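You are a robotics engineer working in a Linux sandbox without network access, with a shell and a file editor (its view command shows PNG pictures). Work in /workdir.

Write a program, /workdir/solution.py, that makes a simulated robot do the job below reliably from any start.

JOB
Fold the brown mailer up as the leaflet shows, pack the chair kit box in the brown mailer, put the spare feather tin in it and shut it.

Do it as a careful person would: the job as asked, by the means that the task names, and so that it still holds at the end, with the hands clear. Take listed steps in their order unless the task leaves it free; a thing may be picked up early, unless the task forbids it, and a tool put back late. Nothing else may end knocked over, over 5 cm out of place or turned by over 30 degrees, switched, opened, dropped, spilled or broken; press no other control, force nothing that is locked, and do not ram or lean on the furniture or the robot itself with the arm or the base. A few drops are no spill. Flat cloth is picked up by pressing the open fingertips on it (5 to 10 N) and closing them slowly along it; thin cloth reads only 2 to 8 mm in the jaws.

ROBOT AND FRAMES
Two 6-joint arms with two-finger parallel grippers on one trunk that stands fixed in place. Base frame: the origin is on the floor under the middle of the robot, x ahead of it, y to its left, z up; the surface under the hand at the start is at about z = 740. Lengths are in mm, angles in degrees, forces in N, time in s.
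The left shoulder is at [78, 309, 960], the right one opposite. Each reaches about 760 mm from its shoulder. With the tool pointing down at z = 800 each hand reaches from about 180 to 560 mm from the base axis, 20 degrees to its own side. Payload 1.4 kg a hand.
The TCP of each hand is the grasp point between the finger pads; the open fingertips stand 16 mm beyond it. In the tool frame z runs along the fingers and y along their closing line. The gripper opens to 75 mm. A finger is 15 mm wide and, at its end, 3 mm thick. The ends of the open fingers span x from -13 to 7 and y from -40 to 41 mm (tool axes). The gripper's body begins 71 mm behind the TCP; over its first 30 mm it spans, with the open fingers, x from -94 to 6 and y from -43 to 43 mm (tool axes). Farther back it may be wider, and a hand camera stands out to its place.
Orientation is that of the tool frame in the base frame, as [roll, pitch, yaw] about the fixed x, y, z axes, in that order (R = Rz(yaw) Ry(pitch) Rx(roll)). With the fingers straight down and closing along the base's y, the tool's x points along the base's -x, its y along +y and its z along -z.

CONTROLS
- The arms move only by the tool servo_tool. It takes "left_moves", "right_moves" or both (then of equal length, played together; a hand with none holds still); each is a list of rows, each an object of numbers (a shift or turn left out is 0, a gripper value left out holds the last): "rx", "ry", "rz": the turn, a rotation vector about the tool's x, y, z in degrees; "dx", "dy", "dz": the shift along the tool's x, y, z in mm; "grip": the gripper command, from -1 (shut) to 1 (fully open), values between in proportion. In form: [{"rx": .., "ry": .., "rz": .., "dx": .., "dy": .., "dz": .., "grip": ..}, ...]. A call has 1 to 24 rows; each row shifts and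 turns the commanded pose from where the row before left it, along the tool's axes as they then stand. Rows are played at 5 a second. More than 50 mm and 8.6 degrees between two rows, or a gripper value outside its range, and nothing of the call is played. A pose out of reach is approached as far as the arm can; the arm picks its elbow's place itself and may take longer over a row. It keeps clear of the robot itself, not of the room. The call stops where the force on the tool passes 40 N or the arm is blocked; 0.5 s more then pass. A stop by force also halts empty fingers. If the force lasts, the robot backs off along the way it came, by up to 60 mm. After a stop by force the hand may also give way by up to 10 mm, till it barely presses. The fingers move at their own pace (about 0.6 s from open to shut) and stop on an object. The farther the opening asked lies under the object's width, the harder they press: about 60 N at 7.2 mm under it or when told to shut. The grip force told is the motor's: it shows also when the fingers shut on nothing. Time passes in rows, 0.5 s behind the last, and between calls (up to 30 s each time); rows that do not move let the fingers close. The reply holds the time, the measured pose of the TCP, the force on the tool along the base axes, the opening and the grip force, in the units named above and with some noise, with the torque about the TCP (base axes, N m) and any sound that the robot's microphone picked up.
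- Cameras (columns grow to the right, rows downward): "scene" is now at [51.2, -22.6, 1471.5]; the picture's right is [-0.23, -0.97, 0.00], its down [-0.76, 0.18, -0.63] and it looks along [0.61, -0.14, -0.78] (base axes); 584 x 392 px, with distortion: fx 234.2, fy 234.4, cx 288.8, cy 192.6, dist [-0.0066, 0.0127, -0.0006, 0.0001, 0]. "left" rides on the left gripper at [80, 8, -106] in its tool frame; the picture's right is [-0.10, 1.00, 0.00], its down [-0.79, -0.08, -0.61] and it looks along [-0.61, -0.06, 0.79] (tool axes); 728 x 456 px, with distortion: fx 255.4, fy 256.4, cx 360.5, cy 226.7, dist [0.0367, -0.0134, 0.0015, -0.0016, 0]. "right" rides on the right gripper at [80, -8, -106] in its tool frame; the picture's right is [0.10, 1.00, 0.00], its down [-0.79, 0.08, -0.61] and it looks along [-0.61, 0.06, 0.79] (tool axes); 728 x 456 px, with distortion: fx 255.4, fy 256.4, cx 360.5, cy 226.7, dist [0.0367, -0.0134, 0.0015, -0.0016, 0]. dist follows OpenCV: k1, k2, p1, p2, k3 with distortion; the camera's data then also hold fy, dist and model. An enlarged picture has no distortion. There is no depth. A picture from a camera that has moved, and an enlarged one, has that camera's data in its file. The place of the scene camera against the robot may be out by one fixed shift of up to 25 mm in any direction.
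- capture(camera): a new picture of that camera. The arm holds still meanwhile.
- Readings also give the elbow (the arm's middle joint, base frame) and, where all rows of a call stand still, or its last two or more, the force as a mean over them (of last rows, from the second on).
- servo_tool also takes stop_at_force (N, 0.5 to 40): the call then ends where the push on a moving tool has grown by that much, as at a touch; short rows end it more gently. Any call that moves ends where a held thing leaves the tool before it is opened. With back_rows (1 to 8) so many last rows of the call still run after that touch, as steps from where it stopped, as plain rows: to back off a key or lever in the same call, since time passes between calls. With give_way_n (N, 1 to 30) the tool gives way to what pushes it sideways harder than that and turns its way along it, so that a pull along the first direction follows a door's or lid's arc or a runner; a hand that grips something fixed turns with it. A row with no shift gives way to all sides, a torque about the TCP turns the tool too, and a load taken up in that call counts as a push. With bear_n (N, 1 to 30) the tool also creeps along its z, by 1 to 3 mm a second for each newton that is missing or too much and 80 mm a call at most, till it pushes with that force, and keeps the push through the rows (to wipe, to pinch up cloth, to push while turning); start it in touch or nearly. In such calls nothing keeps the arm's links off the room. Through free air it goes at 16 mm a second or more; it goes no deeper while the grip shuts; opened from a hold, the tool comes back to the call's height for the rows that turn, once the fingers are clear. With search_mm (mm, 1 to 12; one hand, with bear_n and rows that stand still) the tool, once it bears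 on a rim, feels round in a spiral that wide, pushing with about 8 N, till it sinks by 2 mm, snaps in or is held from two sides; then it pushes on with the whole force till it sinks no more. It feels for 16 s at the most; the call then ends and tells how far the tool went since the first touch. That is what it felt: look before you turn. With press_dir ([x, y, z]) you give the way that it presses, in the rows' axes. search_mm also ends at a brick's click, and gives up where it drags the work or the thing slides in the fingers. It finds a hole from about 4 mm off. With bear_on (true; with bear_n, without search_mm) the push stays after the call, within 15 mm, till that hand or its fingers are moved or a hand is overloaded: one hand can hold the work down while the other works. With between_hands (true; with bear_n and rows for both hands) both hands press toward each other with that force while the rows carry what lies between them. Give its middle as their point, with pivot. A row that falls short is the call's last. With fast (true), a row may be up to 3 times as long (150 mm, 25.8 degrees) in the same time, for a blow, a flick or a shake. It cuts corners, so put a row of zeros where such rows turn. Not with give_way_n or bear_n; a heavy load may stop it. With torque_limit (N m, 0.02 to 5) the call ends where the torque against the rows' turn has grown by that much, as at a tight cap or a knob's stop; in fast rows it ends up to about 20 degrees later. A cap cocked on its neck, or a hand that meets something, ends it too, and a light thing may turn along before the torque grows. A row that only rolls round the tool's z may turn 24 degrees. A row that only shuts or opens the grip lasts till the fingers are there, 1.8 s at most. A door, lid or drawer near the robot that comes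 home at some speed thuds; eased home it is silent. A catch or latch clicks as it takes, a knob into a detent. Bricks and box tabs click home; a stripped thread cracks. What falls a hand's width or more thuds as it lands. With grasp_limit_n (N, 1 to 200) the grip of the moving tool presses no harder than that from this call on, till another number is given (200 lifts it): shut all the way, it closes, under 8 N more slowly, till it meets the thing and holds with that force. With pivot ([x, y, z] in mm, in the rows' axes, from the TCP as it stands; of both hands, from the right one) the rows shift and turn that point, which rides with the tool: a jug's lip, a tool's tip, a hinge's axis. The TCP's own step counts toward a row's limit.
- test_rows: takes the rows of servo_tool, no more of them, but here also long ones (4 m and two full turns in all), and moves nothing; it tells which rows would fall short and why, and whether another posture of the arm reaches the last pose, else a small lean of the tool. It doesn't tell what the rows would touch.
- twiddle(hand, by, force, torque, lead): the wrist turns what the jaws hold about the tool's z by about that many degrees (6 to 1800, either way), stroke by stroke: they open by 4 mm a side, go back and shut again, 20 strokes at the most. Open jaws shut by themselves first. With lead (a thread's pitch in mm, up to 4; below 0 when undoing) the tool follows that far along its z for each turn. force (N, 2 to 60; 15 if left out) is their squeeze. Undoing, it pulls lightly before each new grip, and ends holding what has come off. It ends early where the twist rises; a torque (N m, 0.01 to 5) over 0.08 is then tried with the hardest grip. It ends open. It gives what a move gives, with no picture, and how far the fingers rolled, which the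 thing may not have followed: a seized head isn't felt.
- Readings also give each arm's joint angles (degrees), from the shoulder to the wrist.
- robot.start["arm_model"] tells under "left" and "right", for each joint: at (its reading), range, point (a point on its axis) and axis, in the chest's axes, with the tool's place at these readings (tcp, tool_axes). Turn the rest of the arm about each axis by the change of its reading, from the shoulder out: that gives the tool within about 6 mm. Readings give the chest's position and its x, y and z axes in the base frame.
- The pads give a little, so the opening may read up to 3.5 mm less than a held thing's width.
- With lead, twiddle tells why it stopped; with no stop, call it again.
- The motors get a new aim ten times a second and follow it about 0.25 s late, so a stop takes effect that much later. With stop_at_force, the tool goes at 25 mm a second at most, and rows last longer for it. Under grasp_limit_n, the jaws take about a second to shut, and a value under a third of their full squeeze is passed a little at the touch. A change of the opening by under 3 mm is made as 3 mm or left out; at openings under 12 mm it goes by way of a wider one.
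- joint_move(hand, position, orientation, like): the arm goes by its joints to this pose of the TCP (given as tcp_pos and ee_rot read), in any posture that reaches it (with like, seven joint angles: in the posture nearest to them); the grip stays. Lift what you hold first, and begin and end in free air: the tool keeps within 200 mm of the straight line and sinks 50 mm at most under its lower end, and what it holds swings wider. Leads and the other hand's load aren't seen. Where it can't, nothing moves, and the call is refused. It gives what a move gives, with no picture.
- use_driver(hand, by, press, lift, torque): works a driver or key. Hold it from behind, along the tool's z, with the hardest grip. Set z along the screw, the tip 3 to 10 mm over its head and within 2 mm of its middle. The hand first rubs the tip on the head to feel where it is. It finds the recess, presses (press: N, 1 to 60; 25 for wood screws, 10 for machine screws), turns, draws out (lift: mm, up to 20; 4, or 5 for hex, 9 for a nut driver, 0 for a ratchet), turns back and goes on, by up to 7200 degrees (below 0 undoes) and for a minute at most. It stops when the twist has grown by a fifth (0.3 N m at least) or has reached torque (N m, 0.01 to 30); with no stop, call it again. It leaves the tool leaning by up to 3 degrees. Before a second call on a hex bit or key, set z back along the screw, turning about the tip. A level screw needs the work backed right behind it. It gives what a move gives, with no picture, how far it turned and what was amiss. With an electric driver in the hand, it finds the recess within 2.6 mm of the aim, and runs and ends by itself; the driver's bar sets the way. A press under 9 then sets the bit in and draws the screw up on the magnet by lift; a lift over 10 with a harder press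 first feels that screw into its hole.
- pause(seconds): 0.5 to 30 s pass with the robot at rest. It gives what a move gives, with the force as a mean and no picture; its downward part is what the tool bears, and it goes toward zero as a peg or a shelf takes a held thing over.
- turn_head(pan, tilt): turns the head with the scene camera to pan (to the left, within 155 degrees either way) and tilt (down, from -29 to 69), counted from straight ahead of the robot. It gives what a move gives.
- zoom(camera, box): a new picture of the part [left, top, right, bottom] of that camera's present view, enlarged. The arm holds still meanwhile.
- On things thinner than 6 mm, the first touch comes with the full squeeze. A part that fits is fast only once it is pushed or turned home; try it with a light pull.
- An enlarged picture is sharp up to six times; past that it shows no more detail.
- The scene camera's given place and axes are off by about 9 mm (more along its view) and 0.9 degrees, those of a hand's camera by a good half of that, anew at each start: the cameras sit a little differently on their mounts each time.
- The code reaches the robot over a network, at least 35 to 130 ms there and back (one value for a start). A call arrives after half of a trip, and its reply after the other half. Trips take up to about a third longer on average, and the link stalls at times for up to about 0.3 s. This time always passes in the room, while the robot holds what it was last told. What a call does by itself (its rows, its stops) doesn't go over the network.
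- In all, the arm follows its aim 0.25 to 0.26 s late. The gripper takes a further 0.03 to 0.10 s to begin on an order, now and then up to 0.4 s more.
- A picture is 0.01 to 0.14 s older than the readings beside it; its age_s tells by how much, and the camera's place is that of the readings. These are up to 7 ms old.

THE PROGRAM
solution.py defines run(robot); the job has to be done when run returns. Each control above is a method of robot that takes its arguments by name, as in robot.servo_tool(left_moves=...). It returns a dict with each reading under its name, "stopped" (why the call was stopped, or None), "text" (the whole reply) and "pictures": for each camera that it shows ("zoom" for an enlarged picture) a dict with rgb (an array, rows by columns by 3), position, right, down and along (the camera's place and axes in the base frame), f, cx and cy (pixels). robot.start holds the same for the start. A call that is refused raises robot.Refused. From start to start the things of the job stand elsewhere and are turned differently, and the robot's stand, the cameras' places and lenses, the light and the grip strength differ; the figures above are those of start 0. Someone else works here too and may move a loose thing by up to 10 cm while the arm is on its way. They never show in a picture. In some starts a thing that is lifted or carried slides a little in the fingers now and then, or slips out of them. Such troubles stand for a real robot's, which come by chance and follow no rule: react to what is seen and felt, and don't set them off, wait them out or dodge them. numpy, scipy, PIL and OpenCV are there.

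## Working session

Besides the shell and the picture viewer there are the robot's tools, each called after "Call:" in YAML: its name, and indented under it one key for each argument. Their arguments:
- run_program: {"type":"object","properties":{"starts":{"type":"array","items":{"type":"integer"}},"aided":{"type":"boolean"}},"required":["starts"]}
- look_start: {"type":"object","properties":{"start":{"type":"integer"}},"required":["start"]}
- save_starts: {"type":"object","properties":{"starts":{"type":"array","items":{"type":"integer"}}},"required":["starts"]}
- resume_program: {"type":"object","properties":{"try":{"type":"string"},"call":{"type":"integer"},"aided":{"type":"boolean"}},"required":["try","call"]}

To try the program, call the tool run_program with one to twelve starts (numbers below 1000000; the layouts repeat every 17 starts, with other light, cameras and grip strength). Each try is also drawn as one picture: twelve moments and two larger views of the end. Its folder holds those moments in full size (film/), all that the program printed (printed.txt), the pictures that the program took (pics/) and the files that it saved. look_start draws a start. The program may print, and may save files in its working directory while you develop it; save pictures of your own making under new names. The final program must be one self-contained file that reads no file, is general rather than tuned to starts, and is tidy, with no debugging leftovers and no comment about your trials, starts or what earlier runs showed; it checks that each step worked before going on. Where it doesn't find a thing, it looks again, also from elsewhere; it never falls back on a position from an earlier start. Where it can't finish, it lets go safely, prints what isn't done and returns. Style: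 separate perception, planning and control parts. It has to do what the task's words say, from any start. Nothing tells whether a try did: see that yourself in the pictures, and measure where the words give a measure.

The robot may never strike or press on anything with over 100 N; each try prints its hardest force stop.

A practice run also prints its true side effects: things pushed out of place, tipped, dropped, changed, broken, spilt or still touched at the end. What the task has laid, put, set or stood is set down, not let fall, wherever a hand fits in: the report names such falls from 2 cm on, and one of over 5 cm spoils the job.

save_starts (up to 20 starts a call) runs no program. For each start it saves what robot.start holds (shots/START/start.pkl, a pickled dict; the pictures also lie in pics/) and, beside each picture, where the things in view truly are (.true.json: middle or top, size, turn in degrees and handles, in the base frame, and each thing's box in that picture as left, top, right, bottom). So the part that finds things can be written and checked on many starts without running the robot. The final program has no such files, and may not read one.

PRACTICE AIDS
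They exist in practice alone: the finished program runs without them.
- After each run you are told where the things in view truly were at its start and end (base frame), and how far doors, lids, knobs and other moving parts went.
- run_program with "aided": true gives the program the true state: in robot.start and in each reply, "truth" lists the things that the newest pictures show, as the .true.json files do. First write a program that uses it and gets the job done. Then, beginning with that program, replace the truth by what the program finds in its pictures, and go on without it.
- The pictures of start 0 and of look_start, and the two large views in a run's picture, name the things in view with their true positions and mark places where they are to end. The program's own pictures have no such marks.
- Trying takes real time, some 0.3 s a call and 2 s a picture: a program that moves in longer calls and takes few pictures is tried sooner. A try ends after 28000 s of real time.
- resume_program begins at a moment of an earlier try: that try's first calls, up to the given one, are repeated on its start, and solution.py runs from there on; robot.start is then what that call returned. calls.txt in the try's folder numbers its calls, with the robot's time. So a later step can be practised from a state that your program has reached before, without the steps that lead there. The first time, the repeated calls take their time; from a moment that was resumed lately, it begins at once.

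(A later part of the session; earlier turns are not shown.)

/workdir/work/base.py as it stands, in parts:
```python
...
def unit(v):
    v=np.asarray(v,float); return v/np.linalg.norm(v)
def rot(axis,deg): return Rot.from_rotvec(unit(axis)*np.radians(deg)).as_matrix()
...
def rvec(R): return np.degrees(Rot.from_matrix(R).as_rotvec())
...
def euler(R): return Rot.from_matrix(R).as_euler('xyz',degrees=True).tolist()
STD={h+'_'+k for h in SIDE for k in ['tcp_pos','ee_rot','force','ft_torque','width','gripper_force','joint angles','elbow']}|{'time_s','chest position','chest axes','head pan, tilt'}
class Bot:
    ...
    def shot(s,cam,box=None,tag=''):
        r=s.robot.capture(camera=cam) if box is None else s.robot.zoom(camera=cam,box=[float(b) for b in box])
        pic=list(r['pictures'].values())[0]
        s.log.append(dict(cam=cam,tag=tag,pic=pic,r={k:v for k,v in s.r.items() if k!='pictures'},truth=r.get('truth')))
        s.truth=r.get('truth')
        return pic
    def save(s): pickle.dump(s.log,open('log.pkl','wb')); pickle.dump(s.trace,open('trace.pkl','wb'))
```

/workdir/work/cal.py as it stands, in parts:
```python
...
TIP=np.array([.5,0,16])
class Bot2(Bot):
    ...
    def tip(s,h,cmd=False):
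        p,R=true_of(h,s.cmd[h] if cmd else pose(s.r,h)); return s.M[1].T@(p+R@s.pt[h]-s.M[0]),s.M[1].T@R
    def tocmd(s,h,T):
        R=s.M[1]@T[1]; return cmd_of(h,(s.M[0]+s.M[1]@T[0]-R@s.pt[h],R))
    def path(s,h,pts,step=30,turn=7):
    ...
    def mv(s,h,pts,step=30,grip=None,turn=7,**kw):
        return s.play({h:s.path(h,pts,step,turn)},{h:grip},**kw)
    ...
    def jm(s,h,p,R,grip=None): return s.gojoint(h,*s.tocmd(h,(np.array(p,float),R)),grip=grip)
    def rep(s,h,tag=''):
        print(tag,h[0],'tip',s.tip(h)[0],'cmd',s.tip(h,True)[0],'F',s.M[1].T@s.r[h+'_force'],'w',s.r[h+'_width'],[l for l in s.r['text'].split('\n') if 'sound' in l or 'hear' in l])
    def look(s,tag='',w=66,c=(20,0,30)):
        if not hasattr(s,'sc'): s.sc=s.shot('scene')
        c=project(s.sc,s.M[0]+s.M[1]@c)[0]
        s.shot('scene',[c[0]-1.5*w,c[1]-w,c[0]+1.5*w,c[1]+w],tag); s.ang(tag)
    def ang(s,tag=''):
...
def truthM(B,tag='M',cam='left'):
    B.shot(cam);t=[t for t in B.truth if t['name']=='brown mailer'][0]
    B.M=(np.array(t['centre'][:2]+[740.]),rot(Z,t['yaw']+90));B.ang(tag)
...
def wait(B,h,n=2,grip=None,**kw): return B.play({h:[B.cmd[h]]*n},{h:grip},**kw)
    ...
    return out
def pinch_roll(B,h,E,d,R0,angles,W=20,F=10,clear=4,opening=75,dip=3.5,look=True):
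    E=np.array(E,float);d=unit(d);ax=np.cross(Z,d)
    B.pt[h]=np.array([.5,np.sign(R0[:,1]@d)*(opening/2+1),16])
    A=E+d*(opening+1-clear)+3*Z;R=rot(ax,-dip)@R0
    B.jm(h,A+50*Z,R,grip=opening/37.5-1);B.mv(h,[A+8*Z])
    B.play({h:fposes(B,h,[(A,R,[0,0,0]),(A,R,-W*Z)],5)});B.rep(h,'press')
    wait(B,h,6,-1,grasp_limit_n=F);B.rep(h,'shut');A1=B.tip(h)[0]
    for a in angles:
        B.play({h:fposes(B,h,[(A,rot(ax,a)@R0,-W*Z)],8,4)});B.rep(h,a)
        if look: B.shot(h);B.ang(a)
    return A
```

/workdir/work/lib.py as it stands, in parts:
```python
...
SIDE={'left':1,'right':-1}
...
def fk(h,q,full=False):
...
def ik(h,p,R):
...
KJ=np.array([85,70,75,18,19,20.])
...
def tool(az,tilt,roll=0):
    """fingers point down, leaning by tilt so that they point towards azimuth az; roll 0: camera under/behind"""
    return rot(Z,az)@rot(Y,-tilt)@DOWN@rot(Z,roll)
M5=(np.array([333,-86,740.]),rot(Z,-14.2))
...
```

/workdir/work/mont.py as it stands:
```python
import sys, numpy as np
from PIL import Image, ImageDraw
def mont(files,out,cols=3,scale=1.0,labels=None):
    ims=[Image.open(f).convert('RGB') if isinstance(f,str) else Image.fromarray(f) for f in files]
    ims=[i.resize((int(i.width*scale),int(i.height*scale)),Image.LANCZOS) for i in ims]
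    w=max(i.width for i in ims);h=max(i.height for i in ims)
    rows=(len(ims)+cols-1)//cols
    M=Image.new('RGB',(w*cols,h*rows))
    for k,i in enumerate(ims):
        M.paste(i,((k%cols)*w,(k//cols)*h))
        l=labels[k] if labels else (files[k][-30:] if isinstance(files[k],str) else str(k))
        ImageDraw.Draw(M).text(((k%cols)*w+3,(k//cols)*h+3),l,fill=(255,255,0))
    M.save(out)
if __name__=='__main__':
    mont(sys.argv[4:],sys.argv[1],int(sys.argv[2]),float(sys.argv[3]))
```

Call:
run_program:
  starts: [5]
  aided: true

```text
start 5: the program crashed; ended at 19 s after 13 calls; force stops 0; side effects: none; picture: runs/031_start5/film.png
truly, at the start (base frame, mm): brown mailer middle [333.0, -86.0, 741.0], turned -104.0 degrees; chair kit box middle [415.0, 236.0, 751.0], turned 153.0 degrees; brown mailer inside top [337.0, -87.0, 743.0], turned -104.0 degrees; spare feather tin middle [224.0, 109.0, 749.0], turned 68.0 degrees; brown mailer front wall middle [252.0, -66.0, 741.0], turned to 0.0 degrees (shut 90.0, open 0.0); brown mailer back wall middle [415.0, -107.0, 741.0], turned to -0.0 degrees (shut 90.0, open 0.0); brown mailer left inner wall middle [384.0, 114.0, 741.0], turned to -0.0 degrees (shut 90.0, open 0.0); brown mailer right outer wall middle [300.0, -218.0, 741.0], turned to -0.0 degrees (shut 90.0, open 0.0); brown mailer right front ear middle [223.0, -185.0, 741.0], turned to -0.0 degrees (shut 90.0, open 0.0); brown mailer right back ear middle [383.0, -225.0, 741.0], turned to 0.0 degrees (shut 90.0, open 0.0); brown mailer left wall top middle [375.0, 81.0, 741.0], turned to -0.0 degrees (shut 90.0, open 0.0); brown mailer right wall top middle [291.0, -253.0, 741.0], turned to -0.0 degrees (shut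 90.0, open 0.0); brown mailer left outer wall middle [366.0, 46.0, 741.0], turned to -0.0 degrees (shut 90.0, open 0.0); brown mailer left front ear middle [283.0, 53.0, 741.0], turned to -0.0 degrees (shut 90.0, open 0.0); brown mailer left back ear middle [443.0, 13.0, 741.0], turned to 0.0 degrees (shut 90.0, open 0.0); brown mailer lid middle [495.0, -127.0, 741.0], turned to -0.0 degrees (shut 90.0, open 0.0)
truly, at the end (base frame, mm): brown mailer middle [353.0, -92.0, 742.0], turned -105.0 degrees; chair kit box middle [415.0, 236.0, 751.0], turned 153.0 degrees; brown mailer inside top [357.0, -93.0, 743.0], turned -105.0 degrees; spare feather tin middle [224.0, 109.0, 749.0], turned 68.0 degrees; brown mailer front wall middle [273.0, -70.0, 742.0], turned to -0.0 degrees (shut 90.0, open 0.0); brown mailer left front ear middle [306.0, 48.0, 742.0], turned to 0.7 degrees (shut 90.0, open 0.0); brown mailer left outer wall middle [389.0, 39.0, 742.0], turned to 0.0 degrees (shut 90.0, open 0.0); brown mailer right front ear middle [241.0, -189.0, 742.0], turned to 0.3 degrees (shut 90.0, open 0.0); brown mailer back wall middle [435.0, -114.0, 741.0], turned to 0.0 degrees (shut 90.0, open 0.0); brown mailer right outer wall middle [318.0, -223.0, 742.0], turned to 0.0 degrees (shut 90.0, open 0.0); brown mailer left inner wall middle [408.0, 107.0, 742.0], turned to 0.0 degrees (shut 90.0, open 0.0); brown mailer right wall top middle [308.0, -258.0, 742.0], turned to 0.0 degrees (shut 90.0, open 0.0); brown mailer right back ear middle [401.0, -232.0, 742.0], turned to 0.0 degrees (shut 90.0, open 0.0); brown mailer right inner wall middle [299.0, -292.0, 742.0], turned to 0.0 degrees (shut 90.0, open 0.0); brown mailer lid middle [514.0, -136.0, 742.0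], turned to 0.0 degrees (shut 90.0, open 0.0); brown mailer left lid wing middle [544.0, -24.0, 742.0], turned to 0.0 degrees (shut 90.0, open 0.0)
truly, parts that move: brown mailer front wall turns from 90 (shut) to 0 (open) degrees: 0 at the start, -0.1 to 0 on the way, -0 at the end; brown mailer back wall turns from 90 (shut) to 0 (open) degrees: -0 at the start, -0 to -0 on the way, 0 at the end; brown mailer left inner wall turns from 90 (shut) to 0 (open) degrees: -0 at the start, -0 to -0 on the way, 0 at the end; brown mailer right outer wall turns from 90 (shut) to 0 (open) degrees: -0 at the start, -0 to -0 on the way, 0 at the end; brown mailer right front ear turns from 90 (shut) to 0 (open) degrees: -0 at the start, -0 to 0.3 on the way, 0.3 at the end; brown mailer right back ear turns from 90 (shut) to 0 (open) degrees: 0 at the start, 0 to 0 on the way, 0 at the end; brown mailer left wall top turns from 90 (shut) to 0 (open) degrees: -0 at the start, -0 to -0 on the way, -0 at the end; brown mailer right wall top turns from 90 (shut) to 0 (open) degrees: -0 at the start, -0 to -0 on the way, 0 at the end
  >> left hand out of reach, approached as far as the arm can: row 6 (row 6: the arm would meet the robot's body; short by 4.0 mm and 1.0 degrees)
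press l tip [-45.9  34.2   3.2] cmd [-86.4  69.6 -51.3] F [ 3.8 -3.8  3.2] w 74.9 []
  >> left_mean force: [-0.99, -1.04, 5.18]
  >> right_mean force: [1.44, -0.05, 0.34]
shut l tip [-55.7  37.    2.7] cmd [-86.4  69.6 -51.3] F [-0.6 -1.   4.5] w 0.0 []
3 l tip [-55.2  36.8  -1.2] cmd [-81.5  65.1 -50.5] F [-4.1  1.6  4.3] w 0.0 []
3 M[350.0, -91.0, 742.0] -105.0 t0 lfe=1
8 l tip [-49.3  36.2  -3.4] cmd [-76.9  61.5 -50.6] F [-4.5  3.1  1.5] w 0.0 []
8 M[353.0, -92.0, 742.0] -105.0 t0 lfe=1
15 l tip [-37.6  28.2  -5.1] cmd [-69.6  56.3 -51.7] F [-8.4  6.2  1.5] w 0.0 []
15 M[353.0, -92.0, 742.0] -105.0 t0 lfe=1
25 l tip [-25.4  20.6  -5.6] cmd [-58.4  49.3 -55.8] F [-3.4  3.2  0.2] w 0.0 []
25 M[353.0, -92.0, 742.0] -105.0 t0 lfe=1
Traceback (most recent call last):
  File "solution.py", line 209, in run
    A=pinch_roll(B,h,[-116.4,35,0],X,R0,[3,8,15,25,35,45])
  File "solution.py", line 202, in pinch_roll
    B.play({h:fposes(B,h,[(A,rot(ax,a)@R0,-W*Z)],8,4)});B.rep(h,a)
              ~~~~~~^^^^^^^^^^^^^^^^^^^^^^^^^^^^^^^^^
  File "solution.py", line 192, in fposes
    b=B.loaded(h,(np.array(p,float),R),np.array(F,float));out+=interp(a,b,step,turn);a=b
  File "solution.py", line 140, in loaded
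    C=s.tocmd(h,T);q=ik(h,*C);p,R,P,A=fk(h,q,True);t=p+R@s.pt[h];F=s.M[1]@F
  File "solution.py", line 129, in tocmd
    R=s.M[1]@T[1]; return cmd_of(h,(s.M[0]+s.M[1]@T[0]-R@s.pt[h],R))
                          ~~~~~~^^^^^^^^^^^^^^^^^^^^^^^^^^^^^^^^^^^^
  File "solution.py", line 115, in cmd_of
    A=true_of(h,C);C=(C[0]+T[0]-A[0],T[1]@A[1].T@C[1])
  File "solution.py", line 108, in true_of
    if q is None: raise RuntimeError('reach %s %s'%(h,T[0]))
                  ^^^^^^^^^^^^^^^^^^^^^^^^^^^^^^^^^^^^^^^^^^
RuntimeError: reach left [276.7 -36.2 778.2]
```

```bash
cd /workdir/work; cat > t.py <<'EOF'
from lib import *
np.set_printoptions(precision=2)
def comp(h,t,R,pt):
    p=t-R@pt;q=ik(h,p,R)
    if q is None: return None,None
    p,R,P,A=fk(h,q,True);J=np.array([np.cross(A[j],t-P[j]) for j in range(6)]).T
    return J@np.diag(1/KJ/1000)@J.T,q
for h,t,R,pt in [('left',[297,-41,743],M5[1]@tool(-90,0,0),[0,38,16]),('left',[297,-41,743],M5[1]@tool(-90,15,0),[0,38,16]),('left',[297,-41,743],M5[1]@tool(-90,15,-90),[0,0,16]),
   ('right',[300,-250,743],tool(90,0,0),[0,-38,16]),('right',[350,-380,743],tool(0,0,0),[0,38,16]),('right',[350,-380,743],tool(0,15,0),[0,38,16]),('left',[350,-50,743],tool(0,0,0),[0,-38,16]),('left',[350,-200,743],tool(-60,25,0),[0,0,16])]:
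    C,q=comp(h,np.array(t,float),R,np.array(pt,float))
    if C is None: print(h,t,'none');continue
    K=np.linalg.inv(C)
    print(h,t,q.round(),'F for z-30',K@[0,0,-30],'d for 15N',C@[0,0,-15],'eig',np.linalg.eigvalsh(K))
EOF
python3 t.py; cat ../runs/031_start5/calls.txt | cut -c1-200
```

```text
left [297, -41, 743] [ 63.  46.  92.  42.  90. -41.] F for z-30 [  4.33  -3.14 -14.36] d for 15N [-22.01  25.15 -43.47] eig [0.13 0.25 0.58]
left [297, -41, 743] [ 58.  38. 107.  24.  79. -45.] F for z-30 [  5.7   -6.57 -18.72] d for 15N [-28.19  39.25 -46.41] eig [0.11 0.25 0.79]
left [297, -41, 743] [46. 46. 95. 31. 77. 33.] F for z-30 [  1.62  -6.03 -15.05] d for 15N [-16.76  30.46 -43.9 ] eig [0.13 0.26 0.63]
right [300, -250, 743] [ 25.  16. 147.  18.  90. -65.] F for z-30 [ 17.61  -6.02 -53.36] d for 15N [-28.32  -4.3  -17.3 ] eig [0.13 0.38 2.03]
right [350, -380, 743] [-19.  35. 112.  32.  90. -19.] F for z-30 [  2.93   0.54 -21.32] d for 15N [-12.73   1.26 -22.83] eig [0.14 0.34 0.73]
right [350, -380, 743] [-22.  25. 130.  11.  84. -22.] F for z-30 [  9.76   0.81 -31.48] d for 15N [-29.43   6.24 -23.26] eig [0.13 0.34 1.17]
left [350, -50, 743] [43. 54. 77. 49. 90. 43.] F for z-30 [  1.95  -4.44 -11.97] d for 15N [-19.84  29.92 -51.92] eig [0.13 0.23 0.5 ]
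left [350, -200, 743] [60. 68. 50. 37. 90. -0.] F for z-30 [ 3.53 -6.09 -9.66] d for 15N [-30.05  51.82 -90.17] eig [0.1  0.17 0.57]
1 2.0 s servo_tool
2 5.4 s servo_tool
3 6.5 s servo_tool
4 8.3 s servo_tool
5 14.9 s servo_tool
6 15.9 s servo_tool
7 16.0 s capture
8 16.8 s servo_tool
9 16.9 s capture
10 17.9 s servo_tool
11 18.0 s capture
12 19.3 s servo_tool
13 19.4 s capture
```

```bash
cd /workdir; python3 - <<'EOF'
s=open('work/cal.py').read()
s=s[:s.index('def pinch_roll')]
s+='''def stiff(B,h,p,R):
    C=B.tocmd(h,(np.array(p,float),R));q=ik(h,*C);p,R,P,A=fk(h,q,True);t=p+R@B.pt[h]
    J=B.M[1].T@np.array([np.cross(A[j],t-P[j]) for j in range(6)]).T
    return np.linalg.inv(J@np.diag(1/KJ/1000)@J.T)
def depth(B,h,p,R,W): return min(32,W/stiff(B,h,p,R)[2,2])
def pinch_roll(B,h,E,d,R0,angles,W=20,F=10,clear=4,opening=75,dip=1.5,look=True):
    E=np.array(E,float);d=unit(d);ax=np.cross(Z,d)
    B.pt[h]=np.array([.5,np.sign(R0[:,1]@d)*(opening/2+1),16])
    A=E+d*(opening+1-clear)+3*Z;R=rot(ax,-dip)@R0
    B.jm(h,A+50*Z,R,grip=opening/37.5-1);B.mv(h,[A+8*Z])
    B.mv(h,[A-depth(B,h,A,R,W)*Z],step=6);B.rep(h,'press');print('R',rvec(B.tip(h)[1]@R0.T))
    wait(B,h,6,-1,grasp_limit_n=F);B.rep(h,'shut');A1=B.tip(h)[0]
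    for a in angles:
        R=rot(ax,a)@R0
        B.mv(h,[(A-depth(B,h,A,R,W)*Z,R)],step=8,turn=4);B.rep(h,a)
        if look: B.shot(h);B.ang(a)
    return A
'''
open('work/cal.py','w').write(s)
s=open('work/base.py').read()
s=s.replace("'elbow']}","'elbow','mean force']}")
open('work/base.py','w').write(s)
EOF
cat > work/e1.py <<'EOF'
def run(robot):
    B=Bot2(robot,M5)
    h='right';R0=tool(90,0,0)
    A=pinch_roll(B,h,[-116.4,-35,0],X,R0,[3,8,15,25,35])
    B.look('top')
    wait(B,h,3,1);B.shot(h);B.ang('rel')
    B.save()
EOF
cat work/base.py work/cal.py work/e1.py > solution.py
```

```text
(no output)
```

Call:
run_program:
  starts: [5]
  aided: true

```text
start 5: the program ran to its end; ended at 22 s after 18 calls; force stops 0; side effects: mailer is still touched; mailer front is still touched; picture: runs/032_start5/film.png
truly, at the start (base frame, mm): brown mailer middle [333.0, -86.0, 741.0], turned -104.0 degrees; chair kit box middle [415.0, 236.0, 751.0], turned 153.0 degrees; brown mailer inside top [337.0, -87.0, 743.0], turned -104.0 degrees; spare feather tin middle [224.0, 109.0, 749.0], turned 68.0 degrees; brown mailer front wall middle [252.0, -66.0, 741.0], turned to 0.0 degrees (shut 90.0, open 0.0); brown mailer back wall middle [415.0, -107.0, 741.0], turned to -0.0 degrees (shut 90.0, open 0.0); brown mailer left inner wall middle [384.0, 114.0, 741.0], turned to -0.0 degrees (shut 90.0, open 0.0); brown mailer right outer wall middle [300.0, -218.0, 741.0], turned to -0.0 degrees (shut 90.0, open 0.0); brown mailer right front ear middle [223.0, -185.0, 741.0], turned to -0.0 degrees (shut 90.0, open 0.0); brown mailer right back ear middle [383.0, -225.0, 741.0], turned to 0.0 degrees (shut 90.0, open 0.0); brown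 mailer left wall top middle [375.0, 81.0, 741.0], turned to -0.0 degrees (shut 90.0, open 0.0); brown mailer right wall top middle [291.0, -253.0, 741.0], turned to -0.0 degrees (shut 90.0, open 0.0); brown mailer left outer wall middle [366.0, 46.0, 741.0], turned to -0.0 degrees (shut 90.0, open 0.0); brown mailer left front ear middle [283.0, 53.0, 741.0], turned to -0.0 degrees (shut 90.0, open 0.0); brown mailer left back ear middle [443.0, 13.0, 741.0], turned to 0.0 degrees (shut 90.0, open 0.0); brown mailer lid middle [495.0, -127.0, 741.0], turned to -0.0 degrees (shut 90.0, open 0.0)
truly, at the end (base frame, mm): brown mailer middle [330.0, -85.0, 742.0], turned -104.0 degrees; chair kit box middle [415.0, 236.0, 751.0], turned 153.0 degrees; brown mailer inside top [334.0, -86.0, 743.0], turned -104.0 degrees; spare feather tin middle [224.0, 109.0, 749.0], turned 68.0 degrees; brown mailer front wall middle [249.0, -65.0, 745.0], turned to 5.9 degrees (shut 90.0, open 0.0); brown mailer right front ear middle [220.0, -184.0, 745.0], turned to 0.0 degrees (shut 90.0, open 0.0); brown mailer right outer wall middle [297.0, -217.0, 742.0], turned to 0.1 degrees (shut 90.0, open 0.0); brown mailer left front ear middle [280.0, 54.0, 745.0], turned to 0.0 degrees (shut 90.0, open 0.0); brown mailer right wall top middle [288.0, -252.0, 742.0], turned to -0.0 degrees (shut 90.0, open 0.0); brown mailer back wall middle [412.0, -106.0, 742.0], turned to -0.1 degrees (shut 90.0, open 0.0); brown mailer right back ear middle [380.0, -224.0, 742.0], turned to 0.0 degrees (shut 90.0, open 0.0); brown mailer left outer wall middle [363.0, 47.0, 742.0], turned to 0.2 degrees (shut 90.0, open 0.0); brown mailer right inner wall middle [280.0, -286.0, 742.0], turned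 to -0.0 degrees (shut 90.0, open 0.0); brown mailer left wall top middle [372.0, 81.0, 742.0], turned to -0.0 degrees (shut 90.0, open 0.0); brown mailer left back ear middle [440.0, 14.0, 742.0], turned to 0.0 degrees (shut 90.0, open 0.0); brown mailer left inner wall middle [380.0, 115.0, 742.0], turned to -0.0 degrees (shut 90.0, open 0.0)
truly, parts that move: brown mailer front wall turns from 90 (shut) to 0 (open) degrees: 0 at the start, 0 to 26.2 on the way, 5.9 at the end; brown mailer back wall turns from 90 (shut) to 0 (open) degrees: -0 at the start, -0.1 to -0 on the way, -0.1 at the end; brown mailer left inner wall turns from 90 (shut) to 0 (open) degrees: -0 at the start, -0 to -0 on the way, -0 at the end; brown mailer right outer wall turns from 90 (shut) to 0 (open) degrees: -0 at the start, -0 to 0.6 on the way, 0.1 at the end; brown mailer right front ear turns from 90 (shut) to 0 (open) degrees: -0 at the start, -0 to -0 on the way, 0 at the end; brown mailer right back ear turns from 90 (shut) to 0 (open) degrees: 0 at the start, 0 to 0 on the way, 0 at the end; brown mailer left wall top turns from 90 (shut) to 0 (open) degrees: -0 at the start, -0 to -0 on the way, -0 at the end; brown mailer right wall top turns from 90 (shut) to 0 (open) degrees: -0 at the start, -0 to -0 on the way, -0 at the end
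press r tip [-43.3 -33.2   1.6] cmd [-44.4 -35.  -18.4] F [-1.4 -2.8 16.7] w 74.9 []
R [-0.4 -2.  -0.2]
shut r tip [-43.2 -33.5   1.7] cmd [-44.4 -35.  -18.4] F [-3.3 -1.2 17.7] w 69.1 []
3 r tip [-43.7 -33.4   1.4] cmd [-44.4 -35.  -19.3] F [-4.5 -0.1 16.6] w 66.2 []
3 M[333.0, -86.0, 741.0] -104.0 t0 fw=4
8 r tip [-43.6 -33.3   0.9] cmd [-44.4 -35.  -20.5] F [-7.4 -3.  18.1] w 64.8 []
8 M[334.0, -86.0, 741.0] -104.0 t0 fw=9 row=1
15 r tip [-44.3 -32.9  -0.3] cmd [-44.4 -35.  -22.8] F [-1.5  1.4 13.8] w 62.3 []
15 M[334.0, -86.0, 741.0] -104.0 t0 fw=16 row=1
25 r tip [-44.4 -33.   -1.8] cmd [-44.4 -35.  -26.9] F [-1.6 -0.  16.2] w 61.9 []
25 M[334.0, -86.0, 741.0] -104.0 t0 fw=26 row=1
  >> stopped in row 3 (right hand): the held thing left the tool; the commanded pose is now the measured one
STOP stopped in row 3 (right hand): the held thing left the tool; the commanded pose is now the measured one
35 r tip [-44.3 -33.4  -5.8] cmd [-44.3 -33.4  -5.8] F [-3.  -1.3  1.7] w 29.5 []
35 M[327.0, -83.0, 742.0] -104.0 t0 fw=6
top M[327.0, -83.0, 742.0] -104.0 t0 fw=6
rel M[330.0, -85.0, 742.0] -104.0 t0 fw=6
```

```bash
cd /workdir
python3 - <<'EOF'
s=open('work/cal.py').read()
s=s[:s.index('def pinch_roll')]
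s+='''def pinch_roll(B,h,E,d,R0,angles,W=20,F=8,clear=4,opening=75,dip=1.5,look=True):
    E=np.array(E,float);d=unit(d);ax=np.cross(Z,d);sg=np.sign(R0[:,1]@d)
    B.pt[h]=np.array([.5,sg*(opening/2+1),16])
    A=E+d*(opening+1-clear)+3*Z;R=rot(ax,-dip)@R0
    B.jm(h,A+50*Z,R,grip=opening/37.5-1);B.mv(h,[A+8*Z])
    B.mv(h,[A-depth(B,h,A,R,W)*Z],step=6);B.rep(h,'press')
    wait(B,h,5,-1,grasp_limit_n=F);w=B.r[h+'_width']
    B.pt[h]=np.array([.5,sg*(w/2+1),16]);A=A-d*(opening-w)/2;B.rep(h,'shut')
    for a in angles:
        R=rot(ax,a)@R0
        B.mv(h,[(A-depth(B,h,A,R,W)*Z,R)],step=8,turn=4)
        if look: B.shot(h);B.ang('%d w%.1f'%(a,B.r[h+'_width']))
        if B.r['stopped']: break
    wait(B,h,2,1);B.mv(h,[A+10*Z,(A+70*Z,R0)]);B.shot(h);B.ang('rel')
    return A
'''
open('work/cal.py','w').write(s)
EOF
cat > work/e1.py <<'EOF'
def run(robot):
    B=Bot2(robot,M5)
    h='right'
    pinch_roll(B,h,[25,-237.2,0],Y,tool(0,0,0),[20,30,40])
    pinch_roll(B,h,[176,-147.7,0],Y,tool(0,0,0),[20,35,50],opening=68)
    pinch_roll(B,h,[113.5,-117,0],-X,tool(90,0,0),[8,20,30,40])
    pinch_roll(B,h,[-116.4,-35,0],X,tool(90,0,0),[22,30,38])
    B.look('top')
    B.save()
EOF
cat work/base.py work/cal.py work/e1.py > solution.py
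```

```text
(no output)
```

Call:
run_program:
  starts: [5]
  aided: true

```text
start 5: the program crashed; ended at 35 s after 21 calls; force stops 0; side effects: mailer right dust is still touched; picture: runs/033_start5/film.png
truly, at the start (base frame, mm): brown mailer middle [333.0, -86.0, 741.0], turned -104.0 degrees; chair kit box middle [415.0, 236.0, 751.0], turned 153.0 degrees; brown mailer inside top [337.0, -87.0, 743.0], turned -104.0 degrees; spare feather tin middle [224.0, 109.0, 749.0], turned 68.0 degrees; brown mailer front wall middle [252.0, -66.0, 741.0], turned to 0.0 degrees (shut 90.0, open 0.0); brown mailer back wall middle [415.0, -107.0, 741.0], turned to -0.0 degrees (shut 90.0, open 0.0); brown mailer left inner wall middle [384.0, 114.0, 741.0], turned to -0.0 degrees (shut 90.0, open 0.0); brown mailer right outer wall middle [300.0, -218.0, 741.0], turned to -0.0 degrees (shut 90.0, open 0.0); brown mailer right front ear middle [223.0, -185.0, 741.0], turned to -0.0 degrees (shut 90.0, open 0.0); brown mailer right back ear middle [383.0, -225.0, 741.0], turned to 0.0 degrees (shut 90.0, open 0.0); brown mailer left wall top middle [375.0, 81.0, 741.0], turned to -0.0 degrees (shut 90.0, open 0.0); brown mailer right wall top middle [291.0, -253.0, 741.0], turned to -0.0 degrees (shut 90.0, open 0.0); brown mailer left outer wall middle [366.0, 46.0, 741.0], turned to -0.0 degrees (shut 90.0, open 0.0); brown mailer left front ear middle [283.0, 53.0, 741.0], turned to -0.0 degrees (shut 90.0, open 0.0); brown mailer left back ear middle [443.0, 13.0, 741.0], turned to 0.0 degrees (shut 90.0, open 0.0); brown mailer lid middle [495.0, -127.0, 741.0], turned to -0.0 degrees (shut 90.0, open 0.0)
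truly, at the end (base frame, mm): brown mailer middle [330.0, -90.0, 742.0], turned -104.0 degrees; chair kit box middle [415.0, 236.0, 751.0], turned 153.0 degrees; brown mailer inside top [334.0, -91.0, 743.0], turned -104.0 degrees; spare feather tin middle [224.0, 109.0, 749.0], turned 68.0 degrees; brown mailer right lid wing middle [463.0, -244.0, 742.0], turned to 0.0 degrees (shut 90.0, open 0.0); brown mailer lid middle [492.0, -132.0, 741.0], turned to 0.0 degrees (shut 90.0, open 0.0); brown mailer right back ear middle [380.0, -230.0, 742.0], turned to 0.1 degrees (shut 90.0, open 0.0); brown mailer tuck flap middle [568.0, -151.0, 742.0], turned to 0.2 degrees (shut 90.0, open 0.0); brown mailer back wall middle [412.0, -111.0, 742.0], turned to -0.0 degrees (shut 90.0, open 0.0); brown mailer right outer wall middle [297.0, -222.0, 742.0], turned to 0.1 degrees (shut 90.0, open 0.0); brown mailer right wall top middle [288.0, -257.0, 742.0], turned to -1.3 degrees (shut 90.0, open 0.0); brown mailer left lid wing middle [520.0, -20.0, 742.0], turned to 0.0 degrees (shut 90.0, open 0.0); brown mailer right inner wall middle [279.0, -290.0, 748.0], turned to 13.5 degrees (shut 90.0, open 0.0); brown mailer left inner wall middle [382.0, 110.0, 742.0], turned to -0.0 degrees (shut 90.0, open 0.0); brown mailer left back ear middle [441.0, 8.0, 742.0], turned to 0.1 degrees (shut 90.0, open 0.0); brown mailer left wall top middle [373.0, 76.0, 742.0], turned to -0.0 degrees (shut 90.0, open 0.0)
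truly, parts that move: brown mailer front wall turns from 90 (shut) to 0 (open) degrees: 0 at the start, 0 to 0 on the way, -0 at the end; brown mailer back wall turns from 90 (shut) to 0 (open) degrees: -0 at the start, -0 to 0.1 on the way, -0 at the end; brown mailer left inner wall turns from 90 (shut) to 0 (open) degrees: -0 at the start, -0 to -0 on the way, -0 at the end; brown mailer right outer wall turns from 90 (shut) to 0 (open) degrees: -0 at the start, -0.3 to 0.2 on the way, 0.1 at the end; brown mailer right front ear turns from 90 (shut) to 0 (open) degrees: -0 at the start, -0 to -0 on the way, 0 at the end; brown mailer right back ear turns from 90 (shut) to 0 (open) degrees: 0 at the start, 0 to 0.1 on the way, 0.1 at the end; brown mailer left wall top turns from 90 (shut) to 0 (open) degrees: -0 at the start, -0 to -0 on the way, -0 at the end; brown mailer right wall top turns from 90 (shut) to 0 (open) degrees: -0 at the start, -4.1 to 11.7 on the way, -1.3 at the end
press r tip [  26.3 -164.9    1.2] cmd [  25.  -165.2  -14.2] F [-3.4 -1.9 16.4] w 74.9 []
shut r tip [  26.3 -167.7    1.2] cmd [  25.  -167.8  -14.3] F [-1.9 -3.3 16.8] w 69.8 []
20 w68.8 M[333.0, -87.0, 742.0] -104.0 t0 riw=12 rwt=12
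30 w59.4 M[332.0, -85.0, 742.0] -103.0 t0 riw=33 rwt=1
40 w56.2 M[329.0, -85.0, 742.0] -103.0 t0 riw=45 rwt=1
rel M[329.0, -84.0, 742.0] -103.0 t0 riw=13 rwt=-2
press r tip [177.5 -83.    0.5] cmd [176.  -82.7 -29. ] F [-4.5 -2.5 12. ] w 67.7 []
shut r tip [178.  -87.9   0.7] cmd [176.  -88.8 -29.2] F [ 0.3 -1.2 11.8] w 55.8 []
20 w44.6 M[330.0, -87.0, 742.0] -103.0 t0 rwt=-1 riw=13
35 w15.8 M[330.0, -90.0, 742.0] -104.0 t0 rwt=-1 riw=14
Traceback (most recent call last):
  File "solution.py", line 218, in run
    pinch_roll(B,h,[176,-147.7,0],Y,tool(0,0,0),[20,35,50],opening=68)
    ~~~~~~~~~~^^^^^^^^^^^^^^^^^^^^^^^^^^^^^^^^^^^^^^^^^^^^^^^^^^^^^^^^
  File "solution.py", line 209, in pinch_roll
    B.mv(h,[(A-depth(B,h,A,R,W)*Z,R)],step=8,turn=4)
               ~~~~~^^^^^^^^^^^
  File "solution.py", line 198, in depth
    def depth(B,h,p,R,W): return min(32,W/stiff(B,h,p,R)[2,2])
                                          ~~~~~^^^^^^^^^
  File "solution.py", line 195, in stiff
    C=B.tocmd(h,(np.array(p,float),R));q=ik(h,*C);p,R,P,A=fk(h,q,True);t=p+R@B.pt[h]
  File "solution.py", line 129, in tocmd
    R=s.M[1]@T[1]; return cmd_of(h,(s.M[0]+s.M[1]@T[0]-R@s.pt[h],R))
                          ~~~~~~^^^^^^^^^^^^^^^^^^^^^^^^^^^^^^^^^^^^
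  File "solution.py", line 115, in cmd_of
    A=true_of(h,C);C=(C[0]+T[0]-A[0],T[1]@A[1].T@C[1])
  File "solution.py", line 108, in true_of
    if q is None: raise RuntimeError('reach %s %s'%(h,T[0]))
                  ^^^^^^^^^^^^^^^^^^^^^^^^^^^^^^^^^^^^^^^^^^
RuntimeError: reach right [ 480.8 -221.5  775.4]
```

```bash
cd /workdir; python3 - <<'EOF'
s=open('work/cal.py').read()
s=s[:s.index('def pinch_roll')]
s+='''def pinch_roll(B,h,E,d,R0,angles,w,W=20,F=10,clear=4,opening=75,dip=1.5,look=True):
    E=np.array(E,float);d=unit(d);ax=np.cross(Z,d);sg=np.sign(R0[:,1]@d)
    B.pt[h]=np.array([.5,sg*(opening/2+1),16])
    A=E+d*(opening+1-clear)+3*Z;R=rot(ax,-dip)@R0
    B.jm(h,A+30*Z,R,grip=opening/37.5-1);B.mv(h,[A+8*Z])
    B.mv(h,[A-depth(B,h,A,R,W)*Z],step=6)
    wait(B,h,5,(w-3)/37.5-1,grasp_limit_n=F);w=B.r[h+'_width']
    B.pt[h]=np.array([.5,sg*(w/2+1),16]);A=A-d*(opening-w)/2;B.rep(h,'shut')
    for a in angles:
        R=rot(ax,a)@R0
        B.mv(h,[(A-depth(B,h,A,R,W)*Z,R)],step=8,turn=4)
        if look: B.shot(h);B.ang('%d w%.1f g%.1f'%(a,B.r[h+'_width'],B.r[h+'_gripper_force']))
        if B.r['stopped']: break
    wait(B,h,2,1);B.mv(h,[A+10*Z,(A+90*Z,R0)]);B.shot(h);B.ang('rel')
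    return A
'''
open('work/cal.py','w').write(s)
EOF
cat > work/e1.py <<'EOF'
def run(robot):
    B=Bot2(robot,M5)
    h='right'
    pinch_roll(B,h,[-116.4,-35,0],X,tool(90,0,0),[22,30,40],65)
    truthM(B,cam=h)
    pinch_roll(B,h,[-116,-35,0],X,tool(90,0,0),[22,35,48],65)
    truthM(B,cam=h)
    pinch_roll(B,h,[113.5,-117,0],-X,tool(90,0,0),[8,20,30,40],62)
    truthM(B,cam=h)
    pinch_roll(B,h,[113.5,-117,0],-X,tool(90,0,0),[20,35,50],62)
    B.look('top')
    B.save()
EOF
cat work/base.py work/cal.py work/e1.py > solution.py
```

```text
(no output)
```

Call:
run_program:
  starts: [5]
  aided: true

```text
start 5: the program ran to its end; ended at 80 s after 59 calls; force stops 0; side effects: none; picture: runs/034_start5/film.png
truly, at the start (base frame, mm): brown mailer middle [333.0, -86.0, 741.0], turned -104.0 degrees; chair kit box middle [415.0, 236.0, 751.0], turned 153.0 degrees; brown mailer inside top [337.0, -87.0, 743.0], turned -104.0 degrees; spare feather tin middle [224.0, 109.0, 749.0], turned 68.0 degrees; brown mailer front wall middle [252.0, -66.0, 741.0], turned to 0.0 degrees (shut 90.0, open 0.0); brown mailer back wall middle [415.0, -107.0, 741.0], turned to -0.0 degrees (shut 90.0, open 0.0); brown mailer left inner wall middle [384.0, 114.0, 741.0], turned to -0.0 degrees (shut 90.0, open 0.0); brown mailer right outer wall middle [300.0, -218.0, 741.0], turned to -0.0 degrees (shut 90.0, open 0.0); brown mailer right front ear middle [223.0, -185.0, 741.0], turned to -0.0 degrees (shut 90.0, open 0.0); brown mailer right back ear middle [383.0, -225.0, 741.0], turned to 0.0 degrees (shut 90.0, open 0.0); brown mailer left wall top middle [375.0, 81.0, 741.0], turned to -0.0 degrees (shut 90.0, open 0.0); brown mailer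 right wall top middle [291.0, -253.0, 741.0], turned to -0.0 degrees (shut 90.0, open 0.0); brown mailer left outer wall middle [366.0, 46.0, 741.0], turned to -0.0 degrees (shut 90.0, open 0.0); brown mailer left front ear middle [283.0, 53.0, 741.0], turned to -0.0 degrees (shut 90.0, open 0.0); brown mailer left back ear middle [443.0, 13.0, 741.0], turned to 0.0 degrees (shut 90.0, open 0.0); brown mailer lid middle [495.0, -127.0, 741.0], turned to -0.0 degrees (shut 90.0, open 0.0)
truly, at the end (base frame, mm): brown mailer middle [355.0, -95.0, 742.0], turned -104.0 degrees; chair kit box middle [415.0, 236.0, 751.0], turned 153.0 degrees; brown mailer inside top [359.0, -96.0, 743.0], turned -104.0 degrees; spare feather tin middle [224.0, 109.0, 749.0], turned 68.0 degrees; brown mailer right back ear middle [406.0, -234.0, 742.0], turned to 0.5 degrees (shut 90.0, open 0.0); brown mailer right outer wall middle [323.0, -228.0, 742.0], turned to -0.0 degrees (shut 90.0, open 0.0); brown mailer right wall top middle [314.0, -263.0, 742.0], turned to 0.1 degrees (shut 90.0, open 0.0); brown mailer right lid wing middle [489.0, -247.0, 742.0], turned to 0.1 degrees (shut 90.0, open 0.0); brown mailer right inner wall middle [306.0, -296.0, 742.0], turned to -0.0 degrees (shut 90.0, open 0.0); brown mailer back wall middle [437.0, -115.0, 741.0], turned to 0.0 degrees (shut 90.0, open 0.0); brown mailer right front ear middle [246.0, -195.0, 747.0], turned to 0.1 degrees (shut 90.0, open 0.0); brown mailer lid middle [517.0, -135.0, 742.0], turned to 0.1 degrees (shut 90.0, open 0.0); brown mailer front wall middle [274.0, -76.0, 748.0], turned to 10.7 degrees (shut 90.0, open 0.0); brown mailer left inner wall middle [404.0, 105.0, 742.0], turned to 0.1 degrees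 (shut 90.0, open 0.0); brown mailer tuck flap middle [593.0, -153.0, 742.0], turned to -0.2 degrees (shut 90.0, open 0.0); brown mailer left wall top middle [395.0, 72.0, 742.0], turned to 0.0 degrees (shut 90.0, open 0.0)
truly, parts that move: brown mailer front wall turns from 90 (shut) to 0 (open) degrees: 0 at the start, 0 to 31.1 on the way, 10.7 at the end; brown mailer back wall turns from 90 (shut) to 0 (open) degrees: -0 at the start, -0 to 10.2 on the way, 0 at the end; brown mailer left inner wall turns from 90 (shut) to 0 (open) degrees: -0 at the start, -0 to 0.1 on the way, 0.1 at the end; brown mailer right outer wall turns from 90 (shut) to 0 (open) degrees: -0 at the start, -0 to 0.7 on the way, -0 at the end; brown mailer right front ear turns from 90 (shut) to 0 (open) degrees: -0 at the start, -0 to 0.1 on the way, 0.1 at the end; brown mailer right back ear turns from 90 (shut) to 0 (open) degrees: 0 at the start, 0 to 4.5 on the way, 0.5 at the end; brown mailer left wall top turns from 90 (shut) to 0 (open) degrees: -0 at the start, -0 to -0 on the way, 0 at the end; brown mailer right wall top turns from 90 (shut) to 0 (open) degrees: -0 at the start, -0.1 to 0.1 on the way, 0.1 at the end
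shut r tip [-45.6 -34.6   1.7] cmd [-47.  -35.  -18.4] F [-3.1 -2.9 17.7] w 69.8 []
22 w60.8 g0.0 M[333.0, -86.0, 741.0] -104.0 t0 fw=6
30 w60.8 g0.0 M[333.0, -86.0, 741.0] -104.0 t0 fw=6
40 w60.8 g0.0 M[333.0, -86.0, 742.0] -104.0 t0 fw=6
rel M[332.0, -86.0, 742.0] -104.0 t0 fw=6
M M[332.0, -86.0, 742.0] -104.0 t0 fw=6
shut r tip [-44.4 -33.6   1.8] cmd [-46.1 -35.  -18.3] F [-1.3 -2.2 17.7] w 70.9 []
22 w65.9 g7.0 M[332.0, -86.0, 741.0] -104.0 t0 fw=31 row=1
35 w61.2 g0.0 M[334.0, -86.0, 742.0] -104.0 t0 fw=11 row=1
48 w61.2 g0.1 M[334.0, -86.0, 742.0] -104.0 t0 fw=11 row=1
rel M[332.0, -89.0, 742.0] -104.0 t0 fw=11
M M[332.0, -89.0, 742.0] -104.0 t0 fw=11
shut r tip [  44.7 -115.4    0.8] cmd [  44.4 -117.   -23.9] F [-0.8  0.9 16.7] w 69.1 []
8 w68.8 g10.4 M[332.0, -89.0, 742.0] -104.0 t0 rbe=4 bw=10 fw=11
20 w60.5 g0.1 M[334.0, -90.0, 742.0] -104.0 t0 rbe=1 fw=11
30 w60.5 g0.0 M[341.0, -92.0, 742.0] -104.0 t0 rbe=1 fw=11
40 w60.5 g0.2 M[343.0, -93.0, 741.0] -104.0 t0 rbe=1 fw=11
rel M[343.0, -92.0, 742.0] -104.0 t0 rbe=1 fw=11
M M[343.0, -92.0, 742.0] -104.0 t0 rbe=1 fw=11
shut r tip [  43.4 -116.3    0.6] cmd [  43.3 -117.   -25.4] F [ 0.1  1.6 16.8] w 71.3 []
20 w59.8 g0.0 M[346.0, -94.0, 742.0] -103.0 t0 rbe=0 fw=11
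35 w59.4 g0.1 M[353.0, -95.0, 741.0] -103.0 t0 rbe=0 fw=11
50 w59.4 g0.1 M[355.0, -96.0, 742.0] -104.0 t0 rbe=0 fw=11
  >> right hand out of reach, approached as far as the arm can: row 1 (row 1: the arm can't take that pose from this posture; short by 0.0 mm and 3.0 degrees)
rel M[355.0, -95.0, 742.0] -104.0 t0 rbe=0 fw=11
top M[355.0, -95.0, 742.0] -104.0 t0 rbe=0 fw=11
```

```bash
cd /workdir; ls runs/034_start5/pics | grep png | head -30; python3 - <<'EOF'
import pickle,sys
sys.path.insert(0,'work')
from mont import mont
L=pickle.load(open('runs/034_start5/log.pkl','rb'))
print(len(L))
import numpy as np
ims=[np.ascontiguousarray(L[i]['pic']['rgb'][120:420,200:560]) for i in (0,5,6,10,11,16)]
mont(ims,'work/m1.png',3,1.4,[str(i) for i in (0,5,6,10,11,16)])
EOF
```

```text
000_left.png
000_right.png
000_scene.png
008_right.png
010_right.png
012_right.png
016_right.png
017_right.png
025_right.png
027_right.png
029_right.png
033_right.png
034_right.png
042_right.png
044_right.png
046_right.png
049_right.png
052_right.png
053_right.png
061_right.png
063_right.png
066_right.png
069_right.png
070_scene.png
071_zoom.png
22
```

View /workdir/work/m1.png

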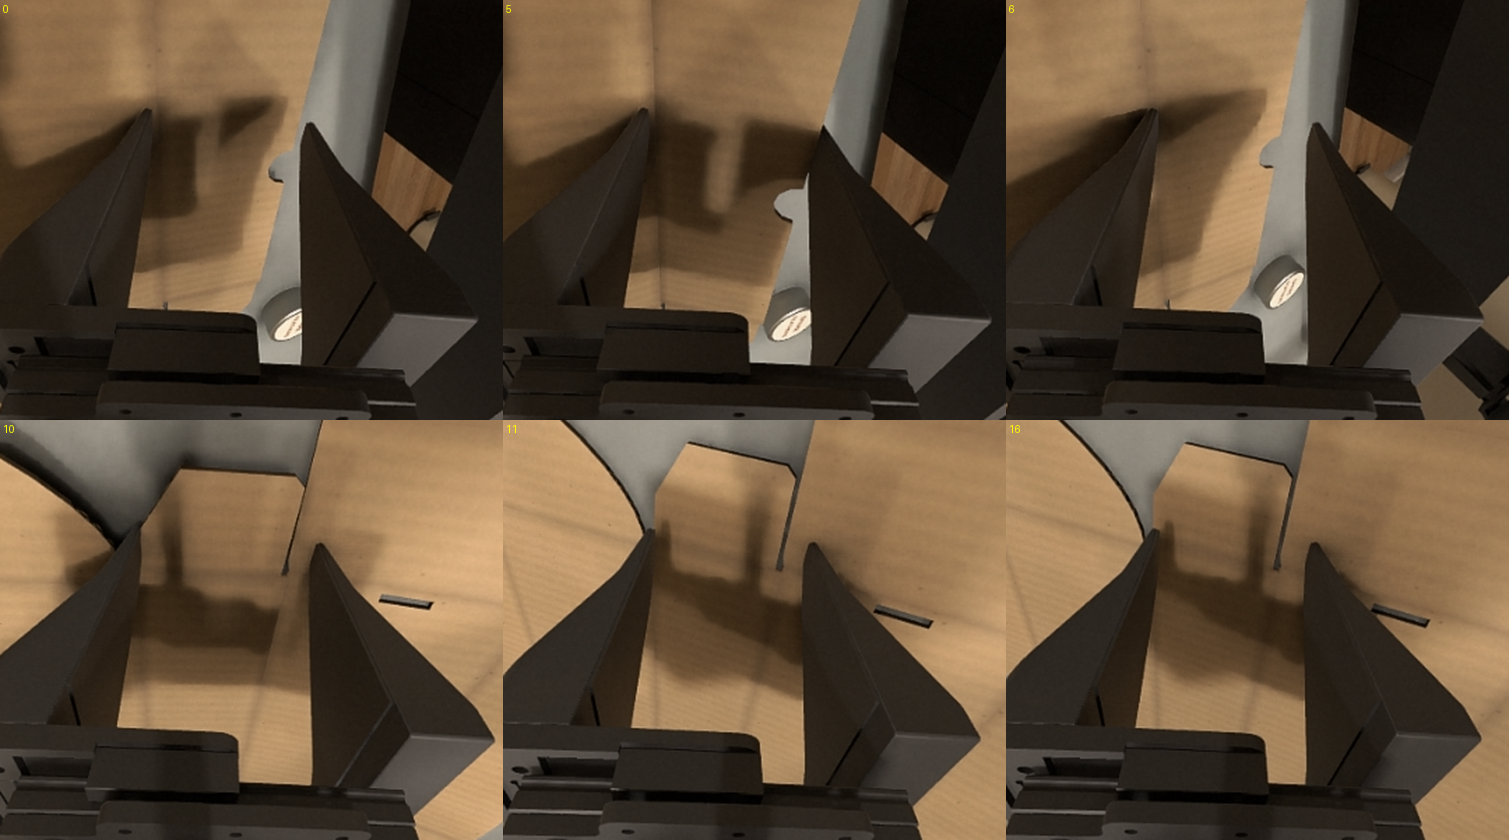

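```bash
cd /workdir; cat work/base.py work/cal.py > work/lib.py; cd work; cat > t.py <<'EOF'
from lib import *
class Fake(Bot2):
    def __init__(s,M): s.M=M;s.pt={h:TIP for h in SIDE}
for M in (M5,(np.array([350,-215,740.]),np.eye(3))):
  B=Fake(M);h='right'
  for E,d,R0 in [([-116.4,-35,0],X,tool(90,0,0)),([113.5,-117,0],-X,tool(90,0,0))]:
    ax=np.cross(Z,d);sg=np.sign(R0[:,1]@d);B.pt[h]=np.array([.5,sg*34,16]);A=np.array(E)+d*66+3*Z
    for a in (0,15,25,35,50):
      R=rot(ax,a)@R0
      try:K=stiff(B,h,A,R)
      except Exception as e: print('x');continue
      dz=depth(B,h,A,R,20)
      print(a,'F',K@[0,0,-dz],'dz %.0f'%dz,'off for 18N',np.linalg.solve(K,[0,0,-18]))
EOF
python3 t.py
```

```text
0 F [  4.9   2.8 -20. ] dz 21 off for 18N [-18.2 -23.  -27. ]
15 F [  1.9   2.3 -20. ] dz 26 off for 18N [-10.7 -15.7 -25.8]
25 F [  0.    1.8 -20. ] dz 30 off for 18N [ -3.2  -9.2 -27.5]
35 F [ -1.6   1.2 -18.4] dz 32 off for 18N [  4.7  -3.  -32. ]
50 F [ -3.    0.2 -14.1] dz 32 off for 18N [ 13.7   3.5 -43.6]
0 F [  3.3   1.  -20. ] dz 27 off for 18N [-18.5  -9.6 -27.4]
15 F [  6.7   1.2 -20. ] dz 19 off for 18N [-32.7 -18.3 -29.5]
25 F [  9.    1.3 -20. ] dz 16 off for 18N [-37.8 -23.2 -32.9]
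35 F [ 11.5   1.2 -20. ] dz 14 off for 18N [-38.4 -25.8 -36.1]
50 F [ 15.1   0.7 -20. ] dz 15 off for 18N [-31.1 -23.2 -37.4]
0 F [  7.1  -1.8 -20. ] dz 11 off for 18N [-36.2  -7.7 -21.7]
15 F [  3.4  -1.7 -20. ] dz 17 off for 18N [-17.5  -0.2 -18.5]
25 F [  1.   -1.8 -20. ] dz 23 off for 18N [ -3.6   3.7 -21.1]
35 F [ -1.3  -2.  -20. ] dz 29 off for 18N [  8.7   6.4 -27.6]
50 F [ -3.5  -1.7 -15.4] dz 32 off for 18N [ 20.7   8.2 -43. ]
0 F [  4.8  -2.7 -20. ] dz 29 off for 18N [-29.2   6.6 -34.4]
15 F [  8.3  -3.1 -20. ] dz 20 off for 18N [-51.1   5.6 -39.7]
25 F [ 10.6  -3.4 -20. ] dz 15 off for 18N [-62.8   4.6 -47.2]
35 F [ 12.9  -3.8 -20. ] dz 12 off for 18N [-69.8   3.4 -56. ]
50 F [ 15.6  -4.3 -20. ] dz 16 off for 18N [-67.    1.7 -66.8]
```

```bash
cd /workdir; sed -i 's/wait(B,h,5,(w-3)\/37.5-1,grasp_limit_n=F)/wait(B,h,5,(w-under)\/37.5-1,grasp_limit_n=F)/; s/dip=1.5,look=True):/dip=1.5,look=True,under=12):/' work/cal.py; sed -i "s/B.ang('%d w%.1f g%.1f'%(a,B.r\[h+'_width'\],B.r\[h+'_gripper_force'\]))/B.ang('%d w%.1f g%.1f %s R%.1f'%(a,B.r[h+'_width'],B.r[h+'_gripper_force'],B.tip(h)[0],rvec(B.tip(h)[1]@R0.T)@ax))/" work/cal.py; cat > work/e1.py <<'EOF'
def run(robot):
    B=Bot2(robot,M5)
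    h='right'
    pinch_roll(B,h,[-116.4,-35,0],X,tool(90,0,0),[10,16,20,24,28,32,36,40,45],65,W=26,F=10)
    truthM(B,cam=h)
    pinch_roll(B,h,[-116,-35,0],X,tool(90,0,0),[10,20,25,30,35,40,45],65,W=26,F=10)
    B.save()
EOF
cat work/base.py work/cal.py work/e1.py > solution.py
```

```text
(no output)
```

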